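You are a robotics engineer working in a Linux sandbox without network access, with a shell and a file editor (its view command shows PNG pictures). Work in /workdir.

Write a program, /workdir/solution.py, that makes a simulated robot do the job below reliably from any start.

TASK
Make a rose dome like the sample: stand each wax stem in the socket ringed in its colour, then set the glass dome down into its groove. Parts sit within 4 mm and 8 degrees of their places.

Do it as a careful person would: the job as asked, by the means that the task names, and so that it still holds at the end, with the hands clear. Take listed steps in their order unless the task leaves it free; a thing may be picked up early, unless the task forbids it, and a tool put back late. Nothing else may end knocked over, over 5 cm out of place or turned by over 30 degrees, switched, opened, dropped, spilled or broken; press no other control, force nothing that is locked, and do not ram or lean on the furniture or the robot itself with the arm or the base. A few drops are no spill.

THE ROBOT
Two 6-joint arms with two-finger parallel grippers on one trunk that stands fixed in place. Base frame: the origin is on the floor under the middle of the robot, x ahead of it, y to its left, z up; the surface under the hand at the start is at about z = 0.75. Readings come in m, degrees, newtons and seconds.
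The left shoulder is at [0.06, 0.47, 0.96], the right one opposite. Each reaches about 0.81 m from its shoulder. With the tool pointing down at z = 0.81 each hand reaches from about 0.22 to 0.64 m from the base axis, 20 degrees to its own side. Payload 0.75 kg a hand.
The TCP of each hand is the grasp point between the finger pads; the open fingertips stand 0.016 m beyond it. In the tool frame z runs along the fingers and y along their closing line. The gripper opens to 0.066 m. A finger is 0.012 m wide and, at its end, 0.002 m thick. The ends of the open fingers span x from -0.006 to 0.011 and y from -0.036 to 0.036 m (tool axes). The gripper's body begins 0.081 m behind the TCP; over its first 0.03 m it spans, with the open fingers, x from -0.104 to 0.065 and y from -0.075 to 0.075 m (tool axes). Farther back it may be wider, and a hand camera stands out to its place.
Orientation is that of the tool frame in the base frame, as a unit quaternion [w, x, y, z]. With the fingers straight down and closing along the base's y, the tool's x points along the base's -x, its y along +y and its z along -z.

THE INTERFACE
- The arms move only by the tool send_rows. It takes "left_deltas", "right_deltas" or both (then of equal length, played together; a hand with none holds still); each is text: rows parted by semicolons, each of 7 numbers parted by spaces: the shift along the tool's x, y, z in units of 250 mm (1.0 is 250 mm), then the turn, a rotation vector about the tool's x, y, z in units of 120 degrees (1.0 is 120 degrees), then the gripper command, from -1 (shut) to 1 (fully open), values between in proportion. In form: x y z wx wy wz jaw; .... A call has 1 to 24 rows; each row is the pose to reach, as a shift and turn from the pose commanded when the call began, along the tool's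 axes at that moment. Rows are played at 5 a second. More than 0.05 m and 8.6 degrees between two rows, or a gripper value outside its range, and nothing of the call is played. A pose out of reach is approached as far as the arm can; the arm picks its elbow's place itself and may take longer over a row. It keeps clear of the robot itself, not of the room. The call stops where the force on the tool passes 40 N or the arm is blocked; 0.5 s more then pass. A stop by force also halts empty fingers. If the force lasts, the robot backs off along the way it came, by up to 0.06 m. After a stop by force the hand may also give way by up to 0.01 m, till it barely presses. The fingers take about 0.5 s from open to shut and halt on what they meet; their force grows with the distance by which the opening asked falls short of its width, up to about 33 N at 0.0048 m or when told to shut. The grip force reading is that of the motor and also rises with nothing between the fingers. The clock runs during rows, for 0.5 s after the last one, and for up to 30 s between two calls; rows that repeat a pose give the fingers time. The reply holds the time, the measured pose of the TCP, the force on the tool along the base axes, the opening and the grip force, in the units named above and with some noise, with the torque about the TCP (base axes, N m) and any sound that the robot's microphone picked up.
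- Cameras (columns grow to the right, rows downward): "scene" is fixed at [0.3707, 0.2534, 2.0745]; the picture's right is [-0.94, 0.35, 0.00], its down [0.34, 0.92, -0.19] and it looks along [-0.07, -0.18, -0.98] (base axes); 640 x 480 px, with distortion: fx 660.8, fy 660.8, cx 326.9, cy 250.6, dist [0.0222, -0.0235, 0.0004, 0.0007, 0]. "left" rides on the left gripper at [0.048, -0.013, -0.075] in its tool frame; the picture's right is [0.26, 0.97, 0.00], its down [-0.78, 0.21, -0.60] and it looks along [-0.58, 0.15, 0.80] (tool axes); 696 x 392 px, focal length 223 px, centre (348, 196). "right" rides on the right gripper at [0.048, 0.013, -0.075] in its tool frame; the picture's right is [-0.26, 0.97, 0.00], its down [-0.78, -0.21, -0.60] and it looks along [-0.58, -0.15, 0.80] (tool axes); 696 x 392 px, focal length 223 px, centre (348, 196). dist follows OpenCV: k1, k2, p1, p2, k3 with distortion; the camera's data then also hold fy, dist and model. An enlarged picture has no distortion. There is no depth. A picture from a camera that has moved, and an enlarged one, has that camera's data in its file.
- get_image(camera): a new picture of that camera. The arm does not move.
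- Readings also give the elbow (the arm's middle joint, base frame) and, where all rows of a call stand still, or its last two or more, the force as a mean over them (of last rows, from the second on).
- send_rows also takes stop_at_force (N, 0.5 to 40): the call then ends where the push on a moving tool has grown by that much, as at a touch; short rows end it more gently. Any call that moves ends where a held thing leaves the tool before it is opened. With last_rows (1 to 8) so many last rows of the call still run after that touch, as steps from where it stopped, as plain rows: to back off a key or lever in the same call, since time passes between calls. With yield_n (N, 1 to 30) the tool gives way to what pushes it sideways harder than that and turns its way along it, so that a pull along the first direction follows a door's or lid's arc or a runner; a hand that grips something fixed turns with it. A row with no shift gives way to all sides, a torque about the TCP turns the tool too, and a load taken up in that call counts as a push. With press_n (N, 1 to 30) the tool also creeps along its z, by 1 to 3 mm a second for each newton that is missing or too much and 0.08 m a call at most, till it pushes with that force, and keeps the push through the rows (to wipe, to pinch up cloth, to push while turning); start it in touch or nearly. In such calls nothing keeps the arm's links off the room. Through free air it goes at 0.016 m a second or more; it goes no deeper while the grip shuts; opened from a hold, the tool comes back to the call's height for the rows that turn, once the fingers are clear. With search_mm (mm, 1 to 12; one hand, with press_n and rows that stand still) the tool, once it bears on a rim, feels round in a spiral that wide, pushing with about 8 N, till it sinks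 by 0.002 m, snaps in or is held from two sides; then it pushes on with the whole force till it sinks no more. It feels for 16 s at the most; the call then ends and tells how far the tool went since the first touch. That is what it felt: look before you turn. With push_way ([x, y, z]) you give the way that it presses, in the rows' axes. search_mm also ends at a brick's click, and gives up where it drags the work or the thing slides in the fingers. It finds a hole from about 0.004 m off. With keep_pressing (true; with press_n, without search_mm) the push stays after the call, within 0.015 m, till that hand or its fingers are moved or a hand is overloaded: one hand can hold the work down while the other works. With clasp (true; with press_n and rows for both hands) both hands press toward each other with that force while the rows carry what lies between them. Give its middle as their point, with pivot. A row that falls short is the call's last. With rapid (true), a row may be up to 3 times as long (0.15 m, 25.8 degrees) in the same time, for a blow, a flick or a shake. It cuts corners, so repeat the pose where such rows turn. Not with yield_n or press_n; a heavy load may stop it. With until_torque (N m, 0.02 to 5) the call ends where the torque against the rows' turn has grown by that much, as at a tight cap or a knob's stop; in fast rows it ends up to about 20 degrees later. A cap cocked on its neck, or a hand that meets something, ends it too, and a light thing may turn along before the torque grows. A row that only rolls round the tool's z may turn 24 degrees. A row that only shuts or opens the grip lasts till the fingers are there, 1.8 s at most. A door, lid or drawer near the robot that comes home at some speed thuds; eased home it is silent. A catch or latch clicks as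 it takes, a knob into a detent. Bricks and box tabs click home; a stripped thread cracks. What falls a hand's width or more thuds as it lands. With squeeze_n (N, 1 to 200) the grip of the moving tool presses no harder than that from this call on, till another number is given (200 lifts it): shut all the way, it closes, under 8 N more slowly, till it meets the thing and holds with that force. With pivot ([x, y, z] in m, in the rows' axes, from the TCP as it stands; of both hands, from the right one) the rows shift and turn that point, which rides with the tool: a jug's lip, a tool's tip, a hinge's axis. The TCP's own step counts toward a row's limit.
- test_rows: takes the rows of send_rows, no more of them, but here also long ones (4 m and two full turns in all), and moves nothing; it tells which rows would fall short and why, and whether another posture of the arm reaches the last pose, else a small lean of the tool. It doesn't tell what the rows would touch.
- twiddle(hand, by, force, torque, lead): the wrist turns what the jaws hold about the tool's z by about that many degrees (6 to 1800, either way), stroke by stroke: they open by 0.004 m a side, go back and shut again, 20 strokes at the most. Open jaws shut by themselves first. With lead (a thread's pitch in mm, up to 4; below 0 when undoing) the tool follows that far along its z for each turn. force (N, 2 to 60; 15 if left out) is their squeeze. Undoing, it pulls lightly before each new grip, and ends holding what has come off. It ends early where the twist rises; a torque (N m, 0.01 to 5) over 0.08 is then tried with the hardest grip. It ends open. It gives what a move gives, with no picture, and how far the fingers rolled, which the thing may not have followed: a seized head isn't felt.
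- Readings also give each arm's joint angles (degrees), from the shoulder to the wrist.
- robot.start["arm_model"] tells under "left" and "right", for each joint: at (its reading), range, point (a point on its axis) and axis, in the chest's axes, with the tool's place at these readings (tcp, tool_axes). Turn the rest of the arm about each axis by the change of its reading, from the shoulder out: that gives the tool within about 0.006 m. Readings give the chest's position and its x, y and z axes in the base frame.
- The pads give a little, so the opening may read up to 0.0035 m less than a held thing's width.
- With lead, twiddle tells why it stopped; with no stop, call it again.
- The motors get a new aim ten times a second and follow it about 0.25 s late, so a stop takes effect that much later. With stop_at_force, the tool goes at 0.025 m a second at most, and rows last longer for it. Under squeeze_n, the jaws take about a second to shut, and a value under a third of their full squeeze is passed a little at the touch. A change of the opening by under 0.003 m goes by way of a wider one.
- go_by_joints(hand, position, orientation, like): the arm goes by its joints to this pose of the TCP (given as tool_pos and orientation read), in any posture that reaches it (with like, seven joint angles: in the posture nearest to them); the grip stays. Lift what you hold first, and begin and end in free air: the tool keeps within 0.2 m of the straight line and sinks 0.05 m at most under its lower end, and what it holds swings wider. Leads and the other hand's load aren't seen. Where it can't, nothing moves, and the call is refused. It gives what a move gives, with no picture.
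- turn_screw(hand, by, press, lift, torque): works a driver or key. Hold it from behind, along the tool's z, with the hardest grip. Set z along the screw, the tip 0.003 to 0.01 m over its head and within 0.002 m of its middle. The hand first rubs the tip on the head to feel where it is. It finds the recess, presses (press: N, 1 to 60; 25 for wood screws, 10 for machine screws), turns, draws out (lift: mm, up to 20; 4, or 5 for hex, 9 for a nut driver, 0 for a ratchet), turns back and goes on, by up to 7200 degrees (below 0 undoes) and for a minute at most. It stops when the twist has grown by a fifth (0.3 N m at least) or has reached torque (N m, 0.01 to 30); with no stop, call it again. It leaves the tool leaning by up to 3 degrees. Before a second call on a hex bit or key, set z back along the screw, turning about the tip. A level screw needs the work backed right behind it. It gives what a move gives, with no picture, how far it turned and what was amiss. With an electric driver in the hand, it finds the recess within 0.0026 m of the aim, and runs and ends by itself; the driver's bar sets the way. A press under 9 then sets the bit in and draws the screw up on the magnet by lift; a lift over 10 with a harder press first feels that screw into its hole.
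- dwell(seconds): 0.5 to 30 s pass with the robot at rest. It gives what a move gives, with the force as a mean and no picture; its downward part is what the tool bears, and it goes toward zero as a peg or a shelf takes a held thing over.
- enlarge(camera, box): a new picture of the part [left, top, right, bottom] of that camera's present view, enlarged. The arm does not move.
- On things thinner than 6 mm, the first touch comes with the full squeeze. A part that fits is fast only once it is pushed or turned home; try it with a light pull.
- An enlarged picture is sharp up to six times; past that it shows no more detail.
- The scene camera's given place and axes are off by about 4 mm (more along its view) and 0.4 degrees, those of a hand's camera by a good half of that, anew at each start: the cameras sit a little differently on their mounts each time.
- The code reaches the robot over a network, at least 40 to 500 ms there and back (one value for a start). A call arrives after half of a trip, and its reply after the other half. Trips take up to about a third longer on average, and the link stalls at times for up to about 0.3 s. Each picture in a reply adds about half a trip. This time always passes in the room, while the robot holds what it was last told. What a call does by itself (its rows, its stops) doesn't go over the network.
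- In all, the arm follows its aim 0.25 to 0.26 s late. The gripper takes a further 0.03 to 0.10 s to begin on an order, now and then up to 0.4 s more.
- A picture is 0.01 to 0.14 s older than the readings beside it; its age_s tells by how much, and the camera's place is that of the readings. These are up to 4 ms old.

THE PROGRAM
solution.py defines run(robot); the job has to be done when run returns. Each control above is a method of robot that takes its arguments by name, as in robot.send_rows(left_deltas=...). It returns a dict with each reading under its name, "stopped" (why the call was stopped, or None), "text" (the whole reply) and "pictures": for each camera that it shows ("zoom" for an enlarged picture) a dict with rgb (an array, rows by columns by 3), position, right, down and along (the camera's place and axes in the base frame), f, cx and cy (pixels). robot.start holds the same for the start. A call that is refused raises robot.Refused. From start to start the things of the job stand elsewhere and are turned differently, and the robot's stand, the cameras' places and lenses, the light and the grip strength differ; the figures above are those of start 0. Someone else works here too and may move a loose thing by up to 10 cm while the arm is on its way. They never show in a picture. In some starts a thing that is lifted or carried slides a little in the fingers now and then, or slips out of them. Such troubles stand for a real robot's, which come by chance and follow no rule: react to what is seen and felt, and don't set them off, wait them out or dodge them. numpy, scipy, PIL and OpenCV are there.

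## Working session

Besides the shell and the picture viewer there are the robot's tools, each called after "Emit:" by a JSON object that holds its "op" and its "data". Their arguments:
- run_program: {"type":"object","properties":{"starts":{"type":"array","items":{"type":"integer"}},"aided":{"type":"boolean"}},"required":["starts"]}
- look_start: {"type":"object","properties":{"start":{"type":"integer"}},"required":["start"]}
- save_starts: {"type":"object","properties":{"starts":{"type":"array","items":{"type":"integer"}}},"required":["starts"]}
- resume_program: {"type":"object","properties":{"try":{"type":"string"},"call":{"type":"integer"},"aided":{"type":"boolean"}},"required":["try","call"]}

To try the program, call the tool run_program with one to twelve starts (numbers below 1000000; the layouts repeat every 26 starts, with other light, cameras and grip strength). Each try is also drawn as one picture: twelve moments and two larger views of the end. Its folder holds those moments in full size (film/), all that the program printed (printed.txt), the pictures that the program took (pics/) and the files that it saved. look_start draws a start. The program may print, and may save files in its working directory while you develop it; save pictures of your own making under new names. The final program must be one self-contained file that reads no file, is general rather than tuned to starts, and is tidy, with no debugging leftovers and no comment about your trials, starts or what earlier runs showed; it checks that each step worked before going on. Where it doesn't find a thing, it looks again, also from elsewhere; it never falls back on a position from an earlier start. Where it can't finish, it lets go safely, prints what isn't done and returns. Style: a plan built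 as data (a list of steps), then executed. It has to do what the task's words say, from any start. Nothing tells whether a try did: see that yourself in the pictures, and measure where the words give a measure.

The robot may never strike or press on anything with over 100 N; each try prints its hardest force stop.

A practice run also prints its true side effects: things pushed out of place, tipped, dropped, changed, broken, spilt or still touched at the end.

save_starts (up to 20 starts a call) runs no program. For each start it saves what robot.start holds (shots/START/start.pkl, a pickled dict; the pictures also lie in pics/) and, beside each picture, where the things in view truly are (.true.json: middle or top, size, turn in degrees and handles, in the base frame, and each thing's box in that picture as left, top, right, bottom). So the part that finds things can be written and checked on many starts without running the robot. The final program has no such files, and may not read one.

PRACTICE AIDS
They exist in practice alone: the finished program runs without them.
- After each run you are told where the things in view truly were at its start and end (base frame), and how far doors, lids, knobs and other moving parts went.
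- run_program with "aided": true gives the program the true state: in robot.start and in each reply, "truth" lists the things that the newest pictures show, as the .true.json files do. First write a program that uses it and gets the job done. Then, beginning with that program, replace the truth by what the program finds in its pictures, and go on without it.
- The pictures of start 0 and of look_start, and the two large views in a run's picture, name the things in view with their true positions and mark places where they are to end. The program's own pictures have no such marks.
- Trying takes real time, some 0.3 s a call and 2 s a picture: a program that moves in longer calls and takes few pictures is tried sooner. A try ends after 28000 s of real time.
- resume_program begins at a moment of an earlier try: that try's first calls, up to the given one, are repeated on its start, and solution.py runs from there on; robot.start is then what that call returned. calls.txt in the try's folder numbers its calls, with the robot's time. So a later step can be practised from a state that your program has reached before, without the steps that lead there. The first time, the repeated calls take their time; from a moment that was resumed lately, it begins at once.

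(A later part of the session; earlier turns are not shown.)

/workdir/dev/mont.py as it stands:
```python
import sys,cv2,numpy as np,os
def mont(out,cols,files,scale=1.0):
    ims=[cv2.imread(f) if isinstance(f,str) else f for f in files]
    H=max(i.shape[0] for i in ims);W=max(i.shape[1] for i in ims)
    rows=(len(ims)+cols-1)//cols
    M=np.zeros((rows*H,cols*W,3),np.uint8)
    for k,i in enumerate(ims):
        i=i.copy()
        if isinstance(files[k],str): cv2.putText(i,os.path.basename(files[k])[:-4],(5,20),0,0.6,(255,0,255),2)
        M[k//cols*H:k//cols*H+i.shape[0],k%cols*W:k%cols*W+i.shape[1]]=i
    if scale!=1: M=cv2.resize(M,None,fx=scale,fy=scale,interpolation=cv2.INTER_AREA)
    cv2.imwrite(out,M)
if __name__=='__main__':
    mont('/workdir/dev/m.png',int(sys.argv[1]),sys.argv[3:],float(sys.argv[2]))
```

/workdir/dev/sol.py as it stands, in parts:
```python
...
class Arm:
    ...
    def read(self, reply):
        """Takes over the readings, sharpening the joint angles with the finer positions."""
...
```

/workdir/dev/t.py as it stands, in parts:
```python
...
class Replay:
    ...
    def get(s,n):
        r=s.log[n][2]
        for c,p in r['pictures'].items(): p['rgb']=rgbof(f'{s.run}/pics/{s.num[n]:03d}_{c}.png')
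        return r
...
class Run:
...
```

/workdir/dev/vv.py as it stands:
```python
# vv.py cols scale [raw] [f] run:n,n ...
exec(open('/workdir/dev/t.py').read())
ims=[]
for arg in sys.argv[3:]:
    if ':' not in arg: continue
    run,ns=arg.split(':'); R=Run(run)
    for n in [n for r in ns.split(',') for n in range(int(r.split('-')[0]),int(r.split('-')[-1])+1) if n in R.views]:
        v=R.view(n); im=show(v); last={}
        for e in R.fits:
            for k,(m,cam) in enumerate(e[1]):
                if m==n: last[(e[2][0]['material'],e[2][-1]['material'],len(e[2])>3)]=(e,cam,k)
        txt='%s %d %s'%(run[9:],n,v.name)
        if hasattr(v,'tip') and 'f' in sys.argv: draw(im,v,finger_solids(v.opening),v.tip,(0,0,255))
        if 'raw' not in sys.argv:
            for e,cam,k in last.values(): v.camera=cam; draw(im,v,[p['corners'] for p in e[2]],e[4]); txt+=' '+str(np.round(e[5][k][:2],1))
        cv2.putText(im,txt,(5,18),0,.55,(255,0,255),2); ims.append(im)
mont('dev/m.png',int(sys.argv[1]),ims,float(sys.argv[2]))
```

Emit:
{"op": "run_program", "data": {"starts": [28,29,30,31,33,34,35,37,42,43,47,50], "aided": true}}

```text
start 28: the program ran to its end; ended at 1457 s after 858 calls; force stops 0; side effects: none; picture: runs/019_start28/film.png
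truly, at the start (base frame, m): yellow wax rose stem middle [0.428, 0.423, 0.759], turned 109.0 degrees; pink wax rose stem middle [0.546, 0.33, 0.759], turned 17.0 degrees; red wax rose stem middle [0.591, 0.386, 0.759], turned -110.0 degrees; green leaf sprig middle [0.607, 0.183, 0.756], turned -172.0 degrees; green leaf sprig middle [0.341, 0.248, 0.756], turned 5.0 degrees; green leaf sprig middle [0.601, 0.254, 0.756], turned 96.0 degrees; glass dome middle [0.465, -0.086, 0.833], turned -143.0 degrees; walnut plinth middle [0.495, 0.08, 0.764], turned -90.0 degrees; drying block middle [0.46, 0.275, 0.762], turned -90.0 degrees; finished sample middle [0.489, -0.265, 0.838], turned -90.0 degrees; warming plate cord middle [0.699, -0.14, 0.757]
truly, at the end (base frame, m): yellow wax rose stem middle [0.479, 0.1, 0.795], turned 14.0 degrees; pink wax rose stem middle [0.479, 0.066, 0.806], turned -60.0 degrees; red wax rose stem middle [0.51, 0.082, 0.817], turned 88.0 degrees; green leaf sprig middle [0.461, 0.082, 0.791], turned -107.0 degrees; green leaf sprig middle [0.499, 0.057, 0.791], turned -139.0 degrees; green leaf sprig middle [0.505, 0.104, 0.791], turned -34.0 degrees; glass dome middle [0.442, -0.089, 0.833], turned -146.0 degrees
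truly, parts that move: fan button slides from 0 (shut) to 2 (open) mm: -0 at the start, -0 to -0 on the way, -0 at the end; fan rotor turns from 0 (shut) to 360 (open) degrees: 0 at the start, 0 to 0 on the way, 0 at the end; dial turns from 0 (shut) to 355 (open) degrees: 0 at the start, 0 to 0 on the way, 0 at the end; top drawer unit drawer slides from 0 (shut) to 535 (open) mm: 0 at the start, 0 to 0 on the way, 0 at the end; sprung tweezer leaf turns from 0 (shut) to 6 (open) degrees: -0 at the start, -0 to -0 on the way, -0 at the end
Setback while trying to set the dome down into its groove: the dome is not where it was seen.
Setback while trying to set the dome down into its groove: the dome is not where it was seen.
Setback while trying to set the dome down into its groove: the dome does not go down into its groove.
Setback while trying to set the dome down into its groove: the dome is not where it was seen.
Setback while trying to set the dome down into its groove: the dome is not where it was seen.
Setback while trying to set the dome down into its groove: the dome does not go down into its groove.
Not done: set the dome down into its groove.
real 2599 s, cpu 171 s

start 29: the program ran to its end; ended at 1311 s after 938 calls; force stops 0; side effects: none; picture: runs/019_start29/film.png
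truly, at the start (base frame, m): yellow wax rose stem middle [0.292, 0.279, 0.773], turned -89.0 degrees; pink wax rose stem middle [0.256, -0.1, 0.759], turned -168.0 degrees; red wax rose stem middle [0.532, 0.109, 0.759], turned -12.0 degrees; green leaf sprig middle [0.269, 0.032, 0.756], turned 77.0 degrees; green leaf sprig middle [0.469, 0.094, 0.756], turned 145.0 degrees; green leaf sprig middle [0.284, -0.02, 0.756], turned -82.0 degrees; glass dome middle [0.343, -0.219, 0.833], turned -85.0 degrees; walnut plinth middle [0.395, -0.02, 0.764], turned -90.0 degrees; drying block middle [0.328, 0.193, 0.762], turned -81.0 degrees; finished sample middle [0.389, -0.365, 0.838], turned -90.0 degrees; warming plate cord middle [0.599, -0.24, 0.757]; warming plate middle [0.688, 0.263, 0.804], turned -88.0 degrees
truly, at the end (base frame, m): yellow wax rose stem middle [0.385, -0.004, 0.795], turned -46.0 degrees; pink wax rose stem middle [0.385, -0.038, 0.806], turned 23.0 degrees; red wax rose stem middle [0.417, -0.021, 0.817], turned 73.0 degrees; green leaf sprig middle [0.368, -0.024, 0.791], turned -106.0 degrees; green leaf sprig middle [0.41, -0.047, 0.791], turned -39.0 degrees; green leaf sprig middle [0.41, 0.002, 0.791], turned 41.0 degrees; glass dome middle [0.32, -0.165, 0.833], turned -86.0 degrees; finished sample middle [0.389, -0.365, 0.838], turned -90.0 degrees
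truly, parts that move: fan button slides from 0 (shut) to 2 (open) mm: -0 at the start, -0 to -0 on the way, -0 at the end; fan rotor turns from 0 (shut) to 360 (open) degrees: 0 at the start, 0 to 0 on the way, 0 at the end; dial turns from 0 (shut) to 355 (open) degrees: 0 at the start, 0 to 0 on the way, 0 at the end; sprung tweezer leaf turns from 0 (shut) to 6 (open) degrees: -0 at the start, -0 to -0 on the way, -0 at the end; hot plate knob turns from 0 (shut) to 240 (open) degrees: 0 at the start, 0 to 0 on the way, 0 at the end; top drawer unit drawer slides from 0 (shut) to 535 (open) mm: 0 at the start, 0 to 0 on the way, 0 at the end
Setback while trying to stand the left sprig in its socket: the left arm was stopped in row 3 (left hand): the held thing left the tool; the commanded pose is now the measured one.
Setback while trying to set the dome down into its groove: the dome does not go down into its groove.
Setback while trying to set the dome down into its groove: the dome is not where it was seen.
Setback while trying to set the dome down into its groove: the dome does not go down into its groove.
Setback while trying to set the dome down into its groove: the dome is not where it was seen.
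Setback while trying to set the dome down into its groove: the dome does not go down into its groove.
Setback while trying to set the dome down into its groove: the dome is not where it was seen.
Not done: set the dome down into its groove.
real 2671 s, cpu 247 s

start 30: the program ran to its end; ended at 1575 s after 1074 calls; force stops 0; side effects: none; picture: runs/019_start30/film.png
truly, at the start (base frame, m): yellow wax rose stem middle [0.388, 0.029, 0.759], turned -78.0 degrees; pink wax rose stem middle [0.636, 0.132, 0.759], turned -24.0 degrees; red wax rose stem middle [0.589, -0.098, 0.759], turned 39.0 degrees; green leaf sprig middle [0.491, 0.112, 0.756], turned 105.0 degrees; green leaf sprig middle [0.605, 0.273, 0.756], turned -124.0 degrees; green leaf sprig middle [0.455, 0.374, 0.756], turned -11.0 degrees; glass dome middle [0.433, -0.171, 0.833], turned -41.0 degrees; finished sample middle [0.489, -0.315, 0.838], turned -90.0 degrees; walnut plinth middle [0.495, 0.03, 0.764], turned -90.0 degrees
truly, at the end (base frame, m): yellow wax rose stem middle [0.486, 0.049, 0.795], turned 16.0 degrees; pink wax rose stem middle [0.486, 0.015, 0.806], turned -14.0 degrees; red wax rose stem middle [0.517, 0.032, 0.817], turned 47.0 degrees; green leaf sprig middle [0.51, 0.052, 0.791], turned -72.0 degrees; green leaf sprig middle [0.468, 0.029, 0.791], turned -96.0 degrees; green leaf sprig middle [0.51, 0.006, 0.791], turned -43.0 degrees; glass dome middle [0.442, -0.164, 0.833], turned -42.0 degrees
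truly, parts that move: fan button slides from 0 (shut) to 2 (open) mm: -0 at the start, -0 to -0 on the way, -0 at the end; fan rotor turns from 0 (shut) to 360 (open) degrees: 0 at the start, 0 to 0 on the way, 0 at the end; dial turns from 0 (shut) to 355 (open) degrees: 0 at the start, 0 to 0 on the way, 0 at the end; wick case lid turns from 0 (shut) to 125 (open) degrees: -0 at the start, -0 to -0 on the way, -0 at the end; sprung tweezer leaf turns from 0 (shut) to 6 (open) degrees: -0 at the start, -0 to -0 on the way, -0 at the end; top drawer unit drawer slides from 0 (shut) to 535 (open) mm: 0 at the start, 0 to 0 on the way, 0 at the end; hot plate knob turns from 0 (shut) to 240 (open) degrees: 0 at the start, 0 to 0 on the way, 0 at the end
Setback while trying to set the dome down into its groove: the dome is not where it was seen.
Setback while trying to set the dome down into its groove: the dome does not go down into its groove.
Setback while trying to set the dome down into its groove: the dome is not where it was seen.
Setback while trying to set the dome down into its groove: the dome does not go down into its groove.
Setback while trying to set the dome down into its groove: the dome does not go down into its groove.
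Setback while trying to set the dome down into its groove: the dome does not go down into its groove.
Not done: set the dome down into its groove.
real 2792 s, cpu 221 s

start 31: the program ran to its end; ended at 465 s after 288 calls; force stops 0; side effects: none; picture: runs/019_start31/film.png
truly, at the start (base frame, m): yellow wax rose stem middle [0.412, 0.383, 0.759], turned -104.0 degrees; pink wax rose stem middle [0.508, 0.342, 0.759], turned 65.0 degrees; red wax rose stem middle [0.498, 0.206, 0.759], turned -143.0 degrees; green leaf sprig middle [0.331, 0.109, 0.756], turned 83.0 degrees; green leaf sprig middle [0.236, 0.169, 0.753], turned -20.0 degrees; green leaf sprig middle [0.295, -0.01, 0.756], turned -72.0 degrees; glass dome middle [0.398, -0.145, 0.833], turned 23.0 degrees; walnut plinth middle [0.395, 0.03, 0.764], turned -90.0 degrees; drying block middle [0.36, 0.225, 0.762], turned -90.0 degrees; finished sample middle [0.389, -0.315, 0.838], turned -90.0 degrees; warming plate middle [0.688, 0.313, 0.804], turned -88.0 degrees
truly, at the end (base frame, m): yellow wax rose stem middle [0.412, 0.383, 0.759], turned -104.0 degrees; pink wax rose stem middle [0.508, 0.342, 0.759], turned 65.0 degrees; red wax rose stem middle [0.498, 0.206, 0.759], turned -143.0 degrees; green leaf sprig middle [0.407, 0.053, 0.791], turned -176.0 degrees; green leaf sprig middle [0.236, 0.169, 0.753], turned -20.0 degrees; green leaf sprig middle [0.295, -0.01, 0.756], turned -72.0 degrees; glass dome middle [0.398, -0.145, 0.833], turned 23.0 degrees
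truly, parts that move: fan button slides from 0 (shut) to 2 (open) mm: -0 at the start, -0 to -0 on the way, -0 at the end; fan rotor turns from 0 (shut) to 360 (open) degrees: 0 at the start, 0 to 0 on the way, 0 at the end; dial turns from 0 (shut) to 355 (open) degrees: 0 at the start, 0 to 0 on the way, 0 at the end
Setback while trying to stand the right sprig in its socket: neither hand can get at the green stem.
Setback while trying to stand the right sprig in its socket: neither hand can get at the green stem.
Setback while trying to stand the right sprig in its socket: neither hand can get at the green stem.
Setback while trying to stand the right sprig in its socket: neither hand can get at the green stem.
Setback while trying to stand the right sprig in its socket: neither hand can get at the green stem.
Setback while trying to stand the right sprig in its socket: neither hand can get at the green stem.
Not done: stand the right sprig in its socket; stand the red rose in its socket; stand the pink rose in its socket; stand the front sprig in its socket; stand the yellow rose in its socket; set the dome down into its groove.
real 740 s, cpu 72 s

start 33: the program ran to its end; ended at 1884 s after 1077 calls; force stops 0; side effects: none; picture: runs/019_start33/film.png
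truly, at the start (base frame, m): yellow wax rose stem middle [0.421, 0.24, 0.773], turned -101.0 degrees; pink wax rose stem middle [0.26, 0.207, 0.759], turned 162.0 degrees; red wax rose stem middle [0.272, -0.11, 0.759], turned 178.0 degrees; green leaf sprig middle [0.384, 0.07, 0.756], turned 132.0 degrees; green leaf sprig middle [0.519, 0.051, 0.756], turned 104.0 degrees; green leaf sprig middle [0.292, 0.014, 0.756], turned -5.0 degrees; glass dome middle [0.37, -0.195, 0.833], turned -34.0 degrees; drying block middle [0.36, 0.175, 0.762], turned -90.0 degrees; walnut plinth middle [0.395, -0.02, 0.764], turned -90.0 degrees; finished sample middle [0.389, -0.365, 0.838], turned -90.0 degrees; warming plate cord middle [0.599, -0.24, 0.757]; warming plate middle [0.688, 0.263, 0.804], turned -88.0 degrees
truly, at the end (base frame, m): yellow wax rose stem middle [0.387, -0.003, 0.795], turned 16.0 degrees; pink wax rose stem middle [0.386, -0.036, 0.806], turned 23.0 degrees; red wax rose stem middle [0.414, -0.019, 0.817], turned -140.0 degrees; green leaf sprig middle [0.368, -0.022, 0.791], turned -102.0 degrees; green leaf sprig middle [0.412, -0.041, 0.791], turned 42.0 degrees; green leaf sprig middle [0.408, 0.003, 0.791], turned -160.0 degrees; glass dome middle [0.354, -0.201, 0.833], turned -33.0 degrees; finished sample middle [0.389, -0.365, 0.838], turned -90.0 degrees
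truly, parts that move: fan button slides from 0 (shut) to 2 (open) mm: -0 at the start, -0 to -0 on the way, -0 at the end; fan rotor turns from 0 (shut) to 360 (open) degrees: 0 at the start, 0 to 0 on the way, 0 at the end; dial turns from 0 (shut) to 355 (open) degrees: 0 at the start, 0 to 0 on the way, 0 at the end; sprung tweezer leaf turns from 0 (shut) to 6 (open) degrees: -0 at the start, -0 to -0 on the way, -0 at the end; wick case lid turns from 0 (shut) to 125 (open) degrees: -0 at the start, -0 to -0 on the way, -0 at the end; hot plate knob turns from 0 (shut) to 240 (open) degrees: 0 at the start, 0 to 0 on the way, 0 at the end; top drawer unit drawer slides from 0 (shut) to 535 (open) mm: 0 at the start, 0 to 0 on the way, 0 at the end
Setback while trying to stand the right sprig in its socket: it does not show in its socket from here.
Setback while trying to stand the yellow rose in its socket: it does not show in its socket from here.
Setback while trying to stand the red rose in its socket: it does not show in its socket from here.
Setback while trying to set the dome down into its groove: the dome does not go down into its groove.
Setback while trying to set the dome down into its groove: the dome is not where it was seen.
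Setback while trying to set the dome down into its groove: the dome does not go down into its groove.
Setback while trying to set the dome down into its groove: the dome does not go down into its groove.
Setback while trying to set the dome down into its groove: the dome does not go down into its groove.
Setback while trying to set the dome down into its groove: the dome is not where it was seen.
Not done: set the dome down into its groove.
real 3205 s, cpu 257 s

start 34: the program ran to its end; ended at 856 s after 537 calls; force stops 0; side effects: none; picture: runs/019_start34/film.png
truly, at the start (base frame, m): yellow wax rose stem middle [0.594, 0.206, 0.759], turned -125.0 degrees; pink wax rose stem middle [0.401, 0.069, 0.759], turned 4.0 degrees; red wax rose stem middle [0.34, 0.266, 0.754], turned 89.0 degrees; green leaf sprig middle [0.465, 0.4, 0.756], turned -128.0 degrees; green leaf sprig middle [0.608, -0.033, 0.756], turned -154.0 degrees; green leaf sprig middle [0.373, -0.053, 0.756], turned 173.0 degrees; glass dome middle [0.533, -0.17, 0.833], turned 166.0 degrees; drying block middle [0.46, 0.225, 0.762], turned -90.0 degrees; walnut plinth middle [0.495, 0.03, 0.764], turned -90.0 degrees; warming plate middle [0.788, 0.313, 0.804], turned -88.0 degrees
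truly, at the end (base frame, m): yellow wax rose stem middle [0.594, 0.206, 0.759], turned -125.0 degrees; pink wax rose stem middle [0.484, 0.012, 0.806], turned 38.0 degrees; red wax rose stem middle [0.515, 0.029, 0.817], turned 100.0 degrees; green leaf sprig middle [0.509, 0.05, 0.791], turned -79.0 degrees; green leaf sprig middle [0.608, -0.033, 0.756], turned -154.0 degrees; green leaf sprig middle [0.511, 0.008, 0.791], turned 19.0 degrees; glass dome middle [0.565, -0.08, 0.833], turned 165.0 degrees
truly, parts that move: fan button slides from 0 (shut) to 2 (open) mm: -0 at the start, -0 to -0 on the way, -0 at the end; fan rotor turns from 0 (shut) to 360 (open) degrees: 0 at the start, 0 to 0 on the way, 0 at the end; dial turns from 0 (shut) to 355 (open) degrees: 0 at the start, 0 to 0 on the way, 0 at the end; sprung tweezer leaf turns from 0 (shut) to 6 (open) degrees: -0 at the start, -0 to -0 on the way, -0 at the end; top drawer unit drawer slides from 0 (shut) to 535 (open) mm: 0 at the start, 0 to 0 on the way, 0 at the end; wick case lid turns from 0 (shut) to 125 (open) degrees: -0 at the start, -0 to -0 on the way, -0 at the end
Setback while trying to stand the front sprig in its socket: the green stem is not where it was seen.
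Setback while trying to stand the front sprig in its socket: the green stem is not where it was seen.
Setback while trying to stand the front sprig in its socket: the green stem is not where it was seen.
Setback while trying to stand the front sprig in its socket: the green stem is not where it was seen.
Setback while trying to stand the front sprig in its socket: neither hand can get at the green stem.
Setback while trying to stand the front sprig in its socket: the green stem is not where it was seen.
Not done: stand the front sprig in its socket; stand the yellow rose in its socket; set the dome down into its groove.
real 1395 s, cpu 150 s

start 35: the program ran to its end; ended at 1427 s after 1001 calls; force stops 0; side effects: none; picture: runs/019_start35/film.png
truly, at the start (base frame, m): yellow wax rose stem middle [0.358, 0.263, 0.759], turned -174.0 degrees; pink wax rose stem middle [0.38, 0.178, 0.759], turned -19.0 degrees; red wax rose stem middle [0.356, 0.093, 0.757], turned 57.0 degrees; green leaf sprig middle [0.657, 0.254, 0.756], turned -161.0 degrees; green leaf sprig middle [0.568, 0.341, 0.756], turned -100.0 degrees; green leaf sprig middle [0.569, 0.135, 0.756], turned 53.0 degrees; glass dome middle [0.521, -0.199, 0.833], turned 129.0 degrees; walnut plinth middle [0.495, -0.02, 0.764], turned -90.0 degrees; drying block middle [0.46, 0.175, 0.762], turned -90.0 degrees; finished sample middle [0.489, -0.365, 0.838], turned -90.0 degrees
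truly, at the end (base frame, m): yellow wax rose stem middle [0.486, -0.003, 0.795], turned 10.0 degrees; pink wax rose stem middle [0.485, -0.038, 0.806], turned 31.0 degrees; red wax rose stem middle [0.514, -0.021, 0.817], turned 87.0 degrees; green leaf sprig middle [0.509, 0.005, 0.791], turned 80.0 degrees; green leaf sprig middle [0.469, -0.023, 0.791], turned -103.0 degrees; green leaf sprig middle [0.511, -0.045, 0.791], turned -71.0 degrees; glass dome middle [0.517, -0.208, 0.833], turned 130.0 degrees
truly, parts that move: fan button slides from 0 (shut) to 2 (open) mm: -0 at the start, -0 to -0 on the way, -0 at the end; fan rotor turns from 0 (shut) to 360 (open) degrees: 0 at the start, 0 to 0 on the way, 0 at the end; dial turns from 0 (shut) to 355 (open) degrees: 0 at the start, 0 to 0 on the way, 0 at the end; top drawer unit drawer slides from 0 (shut) to 535 (open) mm: 0 at the start, 0 to 0 on the way, 0 at the end; sprung tweezer leaf turns from 0 (shut) to 6 (open) degrees: -0 at the start, -0 to -0 on the way, -0 at the end
Setback while trying to set the dome down into its groove: the dome does not go down into its groove.
Setback while trying to set the dome down into its groove: the dome does not go down into its groove.
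Setback while trying to set the dome down into its groove: the dome is not where it was seen.
Setback while trying to set the dome down into its groove: the dome does not go down into its groove.
Setback while trying to set the dome down into its groove: the dome is not where it was seen.
Setback while trying to set the dome down into its groove: the dome does not go down into its groove.
Not done: set the dome down into its groove.
real 2805 s, cpu 236 s

start 37: the program ran to its end; ended at 1341 s after 945 calls; force stops 0; side effects: none; picture: runs/019_start37/film.png
truly, at the start (base frame, m): yellow wax rose stem middle [0.416, 0.276, 0.759], turned -123.0 degrees; pink wax rose stem middle [0.431, 0.282, 0.759], turned -20.0 degrees; red wax rose stem middle [0.503, 0.421, 0.759], turned -39.0 degrees; green leaf sprig middle [0.646, 0.162, 0.756], turned 134.0 degrees; green leaf sprig middle [0.47, -0.079, 0.756], turned -30.0 degrees; green leaf sprig middle [0.424, -0.011, 0.756], turned 49.0 degrees; glass dome middle [0.626, -0.136, 0.833], turned 100.0 degrees; drying block middle [0.51, 0.225, 0.762], turned -90.0 degrees; walnut plinth middle [0.545, 0.03, 0.764], turned -90.0 degrees; finished sample middle [0.539, -0.315, 0.838], turned -90.0 degrees
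truly, at the end (base frame, m): yellow wax rose stem middle [0.542, 0.047, 0.795], turned -4.0 degrees; pink wax rose stem middle [0.542, 0.012, 0.806], turned 72.0 degrees; red wax rose stem middle [0.573, 0.027, 0.817], turned 94.0 degrees; green leaf sprig middle [0.563, 0.002, 0.791], turned -82.0 degrees; green leaf sprig middle [0.527, 0.029, 0.791], turned -42.0 degrees; green leaf sprig middle [0.566, 0.049, 0.791], turned -89.0 degrees; glass dome middle [0.633, -0.123, 0.833], turned 103.0 degrees
truly, parts that move: fan rotor turns from 0 (shut) to 360 (open) degrees: 0 at the start, 0 to 0 on the way, 0 at the end; fan button slides from 0 (shut) to 2 (open) mm: -0 at the start, -0 to -0 on the way, -0 at the end; top drawer unit drawer slides from 0 (shut) to 535 (open) mm: 0 at the start, 0 to 0 on the way, 0 at the end; dial turns from 0 (shut) to 355 (open) degrees: 0 at the start, 0 to 0 on the way, 0 at the end; sprung tweezer leaf turns from 0 (shut) to 6 (open) degrees: -0 at the start, -0 to -0 on the way, -0 at the end; wick case lid turns from 0 (shut) to 125 (open) degrees: -0 at the start, -0 to -0 on the way, -0 at the end
Setback while trying to set the dome down into its groove: the dome is not where it was seen.
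Setback while trying to set the dome down into its groove: the dome does not go down into its groove.
Setback while trying to set the dome down into its groove: the dome is not where it was seen.
Setback while trying to set the dome down into its groove: the dome is not where it was seen.
Setback while trying to set the dome down into its groove: the dome does not go down into its groove.
Setback while trying to set the dome down into its groove: the dome does not go down into its groove.
Not done: set the dome down into its groove.
real 2433 s, cpu 228 s

start 42: the program ran to its end; ended at 828 s after 586 calls; force stops 0; side effects: none; picture: runs/019_start42/film.png
truly, at the start (base frame, m): yellow wax rose stem middle [0.272, 0.0, 0.759], turned 161.0 degrees; pink wax rose stem middle [0.265, 0.225, 0.759], turned 18.0 degrees; red wax rose stem middle [0.42, -0.194, 0.759], turned 6.0 degrees; green leaf sprig middle [0.54, 0.189, 0.756], turned 144.0 degrees; green leaf sprig middle [0.553, 0.052, 0.756], turned 166.0 degrees; green leaf sprig middle [0.487, 0.307, 0.756], turned -7.0 degrees; glass dome middle [0.329, -0.207, 0.833], turned 98.0 degrees; walnut plinth middle [0.395, -0.02, 0.764], turned -90.0 degrees; drying block middle [0.36, 0.175, 0.762], turned -90.0 degrees; finished sample middle [0.389, -0.365, 0.838], turned -90.0 degrees; warming plate cord middle [0.599, -0.24, 0.757]; fan button middle [0.704, 0.041, 0.779], slid to -0.0 (shut 0.0, open 0.002); warming plate middle [0.688, 0.263, 0.804], turned -88.0 degrees
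truly, at the end (base frame, m): yellow wax rose stem middle [0.272, 0.0, 0.759], turned 161.0 degrees; pink wax rose stem middle [0.386, -0.037, 0.806], turned 55.0 degrees; red wax rose stem middle [0.413, -0.021, 0.817], turned 117.0 degrees; green leaf sprig middle [0.406, 0.004, 0.791], turned 179.0 degrees; green leaf sprig middle [0.553, 0.052, 0.756], turned 166.0 degrees; glass dome middle [0.329, -0.207, 0.833], turned 98.0 degrees; finished sample middle [0.389, -0.365, 0.838], turned -90.0 degrees
truly, parts that move: fan button slides from 0 (shut) to 2 (open) mm: -0 at the start, -0 to -0 on the way, -0 at the end; fan rotor turns from 0 (shut) to 360 (open) degrees: 0 at the start, 0 to 0 on the way, 0 at the end; dial turns from 0 (shut) to 355 (open) degrees: 0 at the start, 0 to 0 on the way, 0 at the end; wick case lid turns from 0 (shut) to 125 (open) degrees: -0 at the start, -0 to -0 on the way, -0 at the end
Setback while trying to stand the right sprig in its socket: it does not show in its socket from here.
Setback while trying to stand the front sprig in its socket: neither hand can get at the green stem.
Setback while trying to stand the front sprig in its socket: neither hand can get at the green stem.
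Setback while trying to stand the front sprig in its socket: neither hand can get at the green stem.
Setback while trying to stand the front sprig in its socket: neither hand can get at the green stem.
Setback while trying to stand the front sprig in its socket: neither hand can get at the green stem.
Setback while trying to stand the front sprig in its socket: neither hand can get at the green stem.
Not done: stand the front sprig in its socket; stand the yellow rose in its socket; set the dome down into its groove.
real 1420 s, cpu 162 s

start 43: the program ran to its end; ended at 1367 s after 949 calls; force stops 0; side effects: none; picture: runs/019_start43/film.png
truly, at the start (base frame, m): yellow wax rose stem middle [0.512, 0.119, 0.759], turned 67.0 degrees; pink wax rose stem middle [0.276, 0.136, 0.759], turned 134.0 degrees; red wax rose stem middle [0.411, 0.162, 0.779], turned -62.0 degrees; green leaf sprig middle [0.247, 0.221, 0.756], turned -20.0 degrees; green leaf sprig middle [0.289, 0.031, 0.756], turned 86.0 degrees; green leaf sprig middle [0.486, -0.13, 0.756], turned 153.0 degrees; glass dome middle [0.321, -0.222, 0.833], turned -81.0 degrees; walnut plinth middle [0.395, -0.02, 0.764], turned -90.0 degrees; drying block middle [0.365, 0.165, 0.762], turned -90.0 degrees; finished sample middle [0.389, -0.365, 0.838], turned -90.0 degrees; warming plate cord middle [0.599, -0.24, 0.757]
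truly, at the end (base frame, m): yellow wax rose stem middle [0.386, -0.002, 0.795], turned 43.0 degrees; pink wax rose stem middle [0.386, -0.036, 0.806], turned -130.0 degrees; red wax rose stem middle [0.415, -0.021, 0.817], turned -65.0 degrees; green leaf sprig middle [0.41, 0.003, 0.791], turned -37.0 degrees; green leaf sprig middle [0.368, -0.021, 0.791], turned -97.0 degrees; green leaf sprig middle [0.41, -0.044, 0.791], turned -42.0 degrees; glass dome middle [0.544, -0.13, 0.797], turned 48.0 degrees; finished sample middle [0.389, -0.365, 0.838], turned -90.0 degrees
truly, parts that move: fan rotor turns from 0 (shut) to 360 (open) degrees: 0 at the start, 0 to 0 on the way, 0 at the end; dial turns from 0 (shut) to 355 (open) degrees: 0 at the start, 0 to 0 on the way, 0 at the end; sprung tweezer leaf turns from 0 (shut) to 6 (open) degrees: -0 at the start, -0 to -0 on the way, -0 at the end; fan button slides from 0 (shut) to 2 (open) mm: -0 at the start, -0 to -0 on the way, -0 at the end; wick case lid turns from 0 (shut) to 125 (open) degrees: -0 at the start, -0 to -0 on the way, -0 at the end
Setback while trying to set the dome down into its groove: the dome does not go down into its groove.
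Setback while trying to set the dome down into its groove: the right arm was stopped in row 15 (right hand): the held thing left the tool; the commanded pose is now the measured one.
Setback while trying to set the dome down into its groove: the dome is not where it was seen.
Setback while trying to set the dome down into its groove: the dome is not where it was seen.
Setback while trying to set the dome down into its groove: the dome is not where it was seen.
Setback while trying to set the dome down into its groove: the dome is not where it was seen.
Not done: set the dome down into its groove.
real 2323 s, cpu 239 s

start 47: the program ran to its end; ended at 807 s after 580 calls; force stops 0; side effects: none; picture: runs/019_start47/film.png
truly, at the start (base frame, m): yellow wax rose stem middle [0.309, 0.302, 0.759], turned -80.0 degrees; pink wax rose stem middle [0.303, -0.034, 0.769], turned -74.0 degrees; red wax rose stem middle [0.268, 0.131, 0.759], turned -5.0 degrees; green leaf sprig middle [0.348, -0.101, 0.756], turned 3.0 degrees; green leaf sprig middle [0.531, 0.01, 0.756], turned -150.0 degrees; green leaf sprig middle [0.27, 0.226, 0.756], turned -16.0 degrees; glass dome middle [0.338, -0.216, 0.833], turned 29.0 degrees; walnut plinth middle [0.395, -0.02, 0.764], turned -90.0 degrees; finished sample middle [0.389, -0.365, 0.838], turned -90.0 degrees; drying block middle [0.36, 0.175, 0.762], turned -90.0 degrees; warming plate cord middle [0.599, -0.24, 0.757]; warming plate middle [0.688, 0.263, 0.804], turned -88.0 degrees
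truly, at the end (base frame, m): yellow wax rose stem middle [0.309, 0.302, 0.759], turned -80.0 degrees; pink wax rose stem middle [0.386, -0.037, 0.806], turned 76.0 degrees; red wax rose stem middle [0.414, -0.02, 0.817], turned -107.0 degrees; green leaf sprig middle [0.408, -0.041, 0.791], turned 135.0 degrees; green leaf sprig middle [0.531, 0.01, 0.756], turned -150.0 degrees; green leaf sprig middle [0.409, 0.002, 0.791], turned -83.0 degrees; glass dome middle [0.338, -0.216, 0.833], turned 29.0 degrees; finished sample middle [0.389, -0.365, 0.838], turned -90.0 degrees
truly, parts that move: fan button slides from 0 (shut) to 2 (open) mm: -0 at the start, -0 to -0 on the way, -0 at the end; fan rotor turns from 0 (shut) to 360 (open) degrees: 0 at the start, 0 to 0 on the way, 0 at the end; dial turns from 0 (shut) to 355 (open) degrees: 0 at the start, 0 to 0 on the way, 0 at the end; top drawer unit drawer slides from 0 (shut) to 535 (open) mm: 0 at the start, 0 to 0 on the way, 0 at the end; hot plate knob turns from 0 (shut) to 240 (open) degrees: 0 at the start, 0 to 0 on the way, 0 at the end; sprung tweezer leaf turns from 0 (shut) to 6 (open) degrees: -0 at the start, -0 to -0 on the way, -0 at the end; wick case lid turns from 0 (shut) to 125 (open) degrees: -0 at the start, -0 to -0 on the way, -0 at the end
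Setback while trying to stand the front sprig in its socket: there is no free way for the left arm.
Setback while trying to stand the front sprig in its socket: there is no free way for the left arm.
Setback while trying to stand the front sprig in its socket: there is no free way for the left arm.
Setback while trying to stand the front sprig in its socket: there is no free way for the left arm.
Setback while trying to stand the front sprig in its socket: there is no free way for the left arm.
Setback while trying to stand the front sprig in its socket: there is no free way for the left arm.
Not done: stand the front sprig in its socket; stand the yellow rose in its socket; set the dome down into its groove.
real 1397 s, cpu 166 s

start 50: the program ran to its end; ended at 1688 s after 1076 calls; force stops 0; side effects: none; picture: runs/019_start50/film.png
truly, at the start (base frame, m): yellow wax rose stem middle [0.583, 0.39, 0.759], turned -179.0 degrees; pink wax rose stem middle [0.392, 0.351, 0.759], turned 82.0 degrees; red wax rose stem middle [0.411, -0.146, 0.759], turned 7.0 degrees; green leaf sprig middle [0.371, -0.032, 0.756], turned 31.0 degrees; green leaf sprig middle [0.633, 0.141, 0.756], turned -179.0 degrees; green leaf sprig middle [0.388, 0.086, 0.756], turned -151.0 degrees; glass dome middle [0.537, -0.139, 0.833], turned -45.0 degrees; drying block middle [0.46, 0.225, 0.762], turned -90.0 degrees; walnut plinth middle [0.495, 0.03, 0.764], turned -90.0 degrees; finished sample middle [0.489, -0.315, 0.838], turned -90.0 degrees
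truly, at the end (base frame, m): yellow wax rose stem middle [0.487, 0.046, 0.795], turned 45.0 degrees; pink wax rose stem middle [0.488, 0.011, 0.806], turned 60.0 degrees; red wax rose stem middle [0.517, 0.027, 0.817], turned -41.0 degrees; green leaf sprig middle [0.511, 0.004, 0.791], turned -48.0 degrees; green leaf sprig middle [0.469, 0.027, 0.791], turned -97.0 degrees; green leaf sprig middle [0.511, 0.05, 0.791], turned -42.0 degrees; glass dome middle [0.496, 0.028, 0.843], turned -46.0 degrees
truly, parts that move: fan button slides from 0 (shut) to 2 (open) mm: -0 at the start, -0 to -0 on the way, -0 at the end; fan rotor turns from 0 (shut) to 360 (open) degrees: 0 at the start, 0 to 0 on the way, 0 at the end; dial turns from 0 (shut) to 355 (open) degrees: 0 at the start, 0 to 0 on the way, 0 at the end; top drawer unit drawer slides from 0 (shut) to 535 (open) mm: 0 at the start, 0 to 0 on the way, 0 at the end; middle drawer unit drawer slides from 0 (shut) to 535 (open) mm: 0 at the start, 0 to 0 on the way, 0 at the end; sprung tweezer leaf turns from 0 (shut) to 6 (open) degrees: -0 at the start, -0 to -0 on the way, -0 at the end; hot plate knob turns from 0 (shut) to 240 (open) degrees: 0 at the start, 0 to 0 on the way, 0 at the end; wick case lid turns from 0 (shut) to 125 (open) degrees: -0 at the start, -0 to -0 on the way, -0 at the end
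Setback while trying to stand the yellow rose in its socket: it does not show in its socket from here.
Setback while trying to set the dome down into its groove: the dome is not where it was seen.
Setback while trying to set the dome down into its groove: the dome is not where it was seen.
Setback while trying to set the dome down into its groove: the dome does not go down into its groove.
Setback while trying to set the dome down into its groove: the dome does not go down into its groove.
Setback while trying to set the dome down into its groove: the dome does not sit in its groove.
Setback while trying to set the dome down into its groove: the dome is not where it was seen.
Not done: set the dome down into its groove.
real 2846 s, cpu 239 s
```

```bash
cd /workdir; awk '/COVER/{f=1} f' runs/019_start43/trace.txt | cut -c1-150 | head -62
```

```text
[599 894] COVER
[613 911] survey [401.  -24.1] dome [ 328.1 -229. ] []
[619 921]    measure dome d [2.7 0.5 0.5] 0.2 z 0.5 [0.9 0.6 0.9 0.6]
[619 921]  pick dome direct right cost 0.00 open 66 lean -25 place 155.5 bite 11.0 y 0.0 roll 0 q [  55  -12  127  -22   49 -126]
[626 931]       glide [-0.3 -0.4  0.6] 
[626 931]       settle [-0.3 -0.4  0.6] 
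[627 933]       glide [-0.9  0.  -0.4] 
[631 940]       glide [ 0.3  0.5 -2.7] 
[631 940]   held lean -25 place 154.2 bite 11.9 y 0.0 0.0223
[632 943]       glide [ 0.2 -0.1 -2.3] 
[633 945]       glide [-1.1 -1.3 -2.6] foot [ -1.5  -2.9 115.6] tilt [-0.   0.6]
[637 955]     plinth left [-0.1  0.7  1. ] -0.2 [0.  0.5 0.  1.  1.  0.2 0.8]
[641 958]    measure dome d [-0.6  6.3  2.8] 2.6 z 146.1 [0.7 0.  1.  0.8]
[641 958]   sighted True lean -24 place 156.0 bite 16.9 y 0.0 foot [ -1.9   4.4 118.1] tilt [-0.5 -1.9]
[642 960]       glide [-0.7 -0.3 -2.6] foot [ -0.9  -0.8 107.4] tilt [0.1 0.2]
[643 962]       settle [0.  0.5 0.2] foot [  0.    0.1 110.2] tilt [-0.   0.2]
[646 964]     plinth left [-0.2  0.6  0.9] 0.0 [0.  0.4 0.2 1.  1.  0.  0.8]
[650 967]    measure dome d [-1.9  0.8  3.4] 1.3 z 141.6 [0.8 0.2 1.  0.7]
[650 967]   sighted True lean -25 place 149.7 bite 13.7 y 0.1 foot [ -1.6   1.1 113.6] tilt [ 1.2 -0.1]
[651 970]       glide [0.9 0.3 0.5] foot [ 0.5  0.7 70.6] tilt [ 0.2 -0.2]
[651 970]       settle [0.9 0.3 0.5] foot [ 0.5  0.7 70.6] tilt [ 0.2 -0.2]
[654 973]     plinth left [-0.2  0.6  0.8] -0.0 [0.  0.4 0.  1.  1.  0.2 0.8]
[658 976]    measure dome d [-0.8  1.   0.3] 0.5 z 100.5 [0.8 0.  1.  0.8]
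[658 976]   sighted True lean -25 place 149.4 bite 13.8 y 0.1 foot [-0.2  1.5 72.5] tilt [ 0.1 -0.5]
[659 980]       glide [-0.2 -0.3 -0.2] foot [-0.6  0.5  5.8] tilt [ 0.2 -0.3]
[659 980]       settle [-0.2 -0.3 -0.2] foot [-0.6  0.5  5.8] tilt [ 0.2 -0.3]
[662 982]     plinth left [-0.   0.5  0.4] 0.0 [0.  0.  0.  0.9 0.9 0.5 0.6]
[666 985]    measure dome d [-0.5  0.3  0.3] 0.2 z 32.4 [0.8 0.  0.9 1. ]
[666 985]   sighted True lean -25 place 149.5 bite 14.1 y 0.3 foot [-0.2 -0.3  4.4] tilt [-0.  -0.2]
[667 989]       glide [2.3 0.3 9.2] foot [  4.2   1.1 -11.9] tilt [-0.8 -0.4]
[667 989]   setback: the dome does not go down into its groove
[667 989] CLEAR_HANDS
[674 998] PUT_DOME_BACK
[675 1001]       glide [-0.8  0.5 -2.2] foot [  3.4   1.7 113.8] tilt [-0.8 -0.2]
[676 1004]       glide [-0.3  0.4 -1.4] 
[677 1007]       glide [-0.2 -0.1 -1.1] 
[679 1014]       glide [ 0.5 -1.4 -0.2] 
[683 1019]       glide [ 0.5 -0.3 -1.6] 
[684 1022]       glide [ 0.3 -0.4 -1.6] 
[688 1027] COVER
[694 1029] survey [401.2 -24. ] dome [ 323.7 -226.7] []
[701 1042]    measure dome d [-0.5  2.5  1.8] 0.1 z 1.8 [0.9 0.3 0.8 0.4]
[701 1042]  pick dome direct right cost 0.07 open 66 lean -25 place 155.5 bite 11.0 y 0.0 roll 0 q [  51  -16  130  -14   44 -149]
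[706 1050]       glide [-0.8  0.3  0.4] 
[706 1050]       settle [-0.8  0.3  0.4] 
[707 1052]       glide [-0.  -0.2  0.1] 
[711 1059] SOUND heard thud
[711 1059] STOPPED stopped in row 15 (right hand): the held thing left the tool; the commanded pose is now the measured one
[711 1059]   setback: the right arm was stopped in row 15 (right hand): the held thing left the tool; the commanded pose is now the measured one
[711 1059] CLEAR_HANDS
[718 1068] COVER
[724 1071] survey [401.2 -24. ] dome [398.1 -14.9] []
[724 1071] DOME_IS_SEATED
[728 1078]     plinth left [ 0.2 -0.4  0.4] 0.1 [0.  0.5 0.  1.  1.  0.  1. ]
[736 1087]     plinth right [-0.3  0.4  0.8] 0.3 [0.  0.  1.  0.6 1.  1.  0.9]
[738 1089]    measure dome d [-2.5  0.3  0.8] 6.5 z 10.8 [0.4 0.  0.3 0. ]
[746 1101]     plinth left [ 0.2 -0.6  0.6] -0.3 [0.  0.1 0.  1.  1.  0.  0.9]
[748 1103]    measure dome d [-2.2 -1.   2.7] 3.8 z 12.7 [0.4 0.  0.3 0.  0.4 0. ]
[756 1114]     plinth right [ 0.2 -0.  -0.2] 0.2 [1.  0.8 0.9 0.2 0.8 0.9 1. ]
[758 1116]    measure dome d [-1.  -2.7  5.4] 4.2 z 15.4 [0.3 0.  0.3 0.  0.4 0.  0.4 0. ]
[767 1131]    measure dome d [-0.9  1.9 -8. ] 4.9 z 2.0 [0.3 0.  0.3 0. ]
[767 1131]   setback: the dome is not where it was seen
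```

```bash
cd /workdir; grep -h -B1 "does not go down" runs/019*/trace.txt | grep glide | cut -d' ' -f9- | head -30; grep -H -B1 "dome is not where" runs/019*/trace.txt | grep measure | cut -c10-130 | sed 's/trace.txt//'; python3 - <<'EOF'
exec(open('/workdir/dev/t.py').read())
R=Run('019_start43')
for n in [627,631,632,633,637,642,643,651,659,667,675,711,712,713,718]:
    name,kw,r=R.log[n]; d=[(t['centre'],t['tilt']) for t in r.get('truth') or [] if 'dome' in t['name']]
    print(n,name,d,r.get('right_tool_pos'),r.get('right_ft_force'),r.get('right_opening'),r.get('right_finger_force'))
print(R.log[711][2]['text'][:600])
EOF
```

```text
glide [12.7  1.4 23. ] foot [14.8 -5.5  1.7] tilt [-1.   2.7]
glide [-0.8 -3.7  3.9] foot [ -3.7  -6.1 -17.2] tilt [1.1 0.9]
glide [1.3 1.6 9.9] foot [  2.7   2.9 -11.2] tilt [-0.6 -0.5]
glide [ 0.6  2.5 10.5] foot [  2.5   5.1 -10.6] tilt [-0.8 -1.1]
glide [ 2.8  2.1 10.8] foot [  5.7   3.  -10.3] tilt [-1.2 -0.4]
glide [ 9.5 -1.7 25.2] foot [14.7  2.   3.8] tilt [-2.  -1.4]
glide [1.8 1.9 8.3] foot [  4.    3.2 -12.9] tilt [-0.9 -0.5]
glide [-0.2  3.   5. ] foot [  0.6   5.8 -16. ] tilt [-0.3 -1. ]
glide [0.9 3.  7. ] foot [  2.1   5.4 -14.1] tilt [-0.5 -0.9]
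glide [1.4 1.3 9.5] foot [  3.5   2.3 -11.6] tilt [-0.9 -0.4]
glide [ 1.9  2.2 10.5] foot [  4.1   4.  -10.6] tilt [-0.9 -0.7]
glide [2.3 1.2 9.6] foot [  4.2   2.  -11.5] tilt [-0.8 -0.4]
glide [ 2.3  2.1 10.2] foot [  3.9   3.7 -10.8] tilt [-0.6 -0.6]
glide [ 2.1  1.8 10.3] foot [  4.    3.5 -10.7] tilt [-0.8 -0.7]
glide [ 3.1  2.2 10.5] foot [  6.    4.  -10.6] tilt [-1.2 -0.8]
glide [ 3.1  1.7 10.4] foot [  5.9   3.4 -10.7] tilt [-1.2 -0.7]
glide [ 1.6  2.7 10.6] foot [  3.6   5.2 -10.5] tilt [-0.8 -1. ]
glide [ 9.  -0.5 24.9] foot [14.9  2.9  3.7] tilt [-2.3 -1.3]
glide [0.  2.2 5.6] foot [  1.1   4.5 -15.5] tilt [-0.4 -0.9]
glide [ 8.  -0.9 27.6] foot [13.8  3.8  6.3] tilt [-2.3 -1.8]
glide [2.3 0.3 9.2] foot [  4.2   1.1 -11.9] tilt [-0.8 -0.4]
glide [ 1.4  1.3 10.1] foot [  3.7   2.6 -11. ] tilt [-0.9 -0.5]
glide [0.5 3.5 8.9] foot [  1.3   5.6 -12.2] tilt [-0.3 -0.8]
start28/-[598 1032]    measure dome d [-5.1 -0.9  4.6] 0.4 z 4.6 [0.7 0.3 1.  0.3]
start28/-[620 1066]    measure dome d [-4.5  0.6  3.7] 0.7 z 3.7 [0.8 0.3 0.9 0.3]
start28/-[731 1254]    measure dome d [-4.   0.5  1.4] 0.3 z 1.4 [0.9 0.3 0.9 0.3]
start28/-[752 1285]    measure dome d [-0.4 -1.2  6.7] 1.1 z 6.7 [0.8 0.3 0.9 0.2]
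start29/-[713 1014]    measure dome d [-29.   28.8  15.4] 3.8 z 15.4 [0.3 0.3 0.1 0. ]
start29/-[816 1154]    measure dome d [-1.4  3.5  5.2] 0.7 z 5.2 [0.9 0.3 0.9 0.2]
start29/-[924 1302]    measure dome d [0.2 4.6 3.5] 0.3 z 3.5 [0.8 0.3 0.9 0.3]
start30/-[662 981]    measure dome d [0.5 1.5 3.8] 0.3 z 3.8 [0.8 0.3 0.9 0.3]
start30/-[779 1149]    measure dome d [-0.1  1.3  4.9] 0.5 z 4.9 [0.7 0.3 0.9 0.3]
start33/-[776 1375]    measure dome d [-2.4  1.7  5.4] 0.4 z 5.4 [0.9 0.3 0.7 0.3]
start33/-[1061 1873]    measure dome d [-1.1  2.5  5.2] 0.6 z 5.2 [0.9 0.3 0.7 0.3]
start35/-[786 1135]    measure dome d [-0.5 -0.4  3.7] 0.7 z 3.7 [0.9 0.3 0.9 0.3]
start35/-[894 1284]    measure dome d [-1.8  0.6  5.1] 0.7 z 5.1 [0.9 0.3 0.9 0.2]
start37/-[603 868]    measure dome d [-2.9  2.3  4.3] 0.5 z 4.3 [0.9 0.2 1.  0.3]
start37/-[721 1029]    measure dome d [-2.5 -2.5  5.8] 0.8 z 5.8 [0.9 0.2 0.7 0.1]
start37/-[743 1055]    measure dome d [-0.8 -3.5  4.6] 0.9 z 4.6 [0.8 0.2 0.9 0.2]
start43/-[767 1131]    measure dome d [-0.9  1.9 -8. ] 4.9 z 2.0 [0.3 0.  0.3 0. ]
start43/-[824 1205]    measure dome d [  5.1 -11.8  -1.2] 11.9 z 8.8 [0.4 0.  0.4 0. ]
start43/-[876 1273]    measure dome d [  5.3 -11.6  -4.3] 13.4 z 5.7 [0.3 0.  0.4 0. ]
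start43/-[937 1358]    measure dome d [ 2.2 -9.8 -0.5] 5.0 z 9.5 [0.3 0.  0.2 0. ]
start50/-[682 1092]    measure dome d [-2.1 -1.1  3.4] 0.4 z 3.4 [0.9 0.3 0.9 0.3]
start50/-[706 1125]    measure dome d [ 1.7 -3.2  4.5] 0.4 z 4.5 [0.8 0.2 0.9 0.3]
start50/-[1061 1679]    measure dome d [0.2 1.1 5.5] 1.0 z 15.5 [0.7 0.3 0.6 0.2]
627 send_rows [([0.321, -0.222, 0.833], 0)] [0.3194, -0.2252, 0.9056] [-0.2, 0.4, 3.0] 0.0658 0.1
631 send_rows [([0.32, -0.22, 0.977], 2)] [0.3195, -0.2249, 1.048] [0.9, 1.4, -5.7] 0.0223 33.2
632 send_rows [([0.356, -0.119, 0.978], 2)] [0.3554, -0.1235, 1.0484] [-2.4, -5.6, -4.6] 0.0223 32.7
633 send_rows [([0.391, -0.018, 0.977], 2)] [0.3902, -0.0225, 1.0482] [-4.6, -9.3, -6.2] 0.0222 32.7
637 enlarge [([0.391, -0.017, 0.977], 2)] None None None None
642 send_rows [([0.393, -0.019, 0.967], 1)] [0.3931, -0.021, 1.0374] [-5.5, -9.1, -5.9] 0.0222 32.4
643 send_rows [([0.394, -0.019, 0.969], 1)] [0.3938, -0.0202, 1.0402] [-4.0, -9.4, -6.8] 0.0222 33.1
651 send_rows [([0.395, -0.019, 0.926], 0)] [0.3935, -0.0212, 0.9972] [5.4, 9.5, -0.8] 0.0222 32.6
659 send_rows [([0.395, -0.02, 0.861], 1)] [0.3927, -0.0223, 0.9322] [-0.4, 0.3, 0.7] 0.0222 32.9
667 send_rows [([0.395, -0.019, 0.844], 0)] [0.395, -0.0218, 0.9142] [-1.6, -1.4, 8.7] 0.0221 32.6
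675 send_rows [([0.395, -0.018, 0.969], 0)] [0.394, -0.0195, 1.0398] [-5.1, -10.4, -5.0] 0.0221 33.2
711 send_rows [([0.459, -0.224, 0.797], 90)] [0.3126, -0.2212, 1.0488] [2.0, 1.9, 2.3] 0.0 26.4
712 dwell [([0.509, -0.169, 0.797], 90)] [0.3127, -0.2214, 1.0486] [1.3, 1.9, 1.4] 0.0 25.9
713 dwell [([0.537, -0.138, 0.797], 90)] [0.3127, -0.2214, 1.0484] [1.5, 2.1, 2.1] 0.0 25.6
718 go_by_joints [([0.544, -0.13, 0.797], 90)] [0.2371, -0.5945, 1.1354] [2.1, -0.4, -0.8] 0.066 0.1
t: 1059.3
left_tool_pos: [0.2387, 0.5947, 1.1357]
left_orientation: [0.0, -0.3, 0.954, 0.001]
left_ft_force: [0.1, -0.5, -0.1]
left_wrist_torque: [0.0, 0.03, -0.02]
left_opening: 0.0655
left_finger_force: 0.0
left_joint angles: [-34.8, -24.8, 0.0, 99.7, -0.1, 105.1, 0.1]
left_elbow: [0.001, 0.429, 1.2569]
right_tool_pos: [0.3126, -0.2212, 1.0488]
right_orientation: [-0.048, 0.945, 0.245, 0.211]
right_ft_force: [2.0, 1.9, 2.3]
right_wrist_torque: [-0.09, 0.16, -0.04]
right_opening: 0.0
right_finger_force: 26.4
right_joint angles: [49.7, -15.6, 0.0, 112.3, -10.6, 60.3, -156.1]
right_elbow: [0.04
```

```bash
cd /workdir; python3 dev/vv.py 3 0.8 019_start37:597-603 019_start28:745-752 019_start43:648-650,664-666 019_start29:713
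```

```text
(no output)
```

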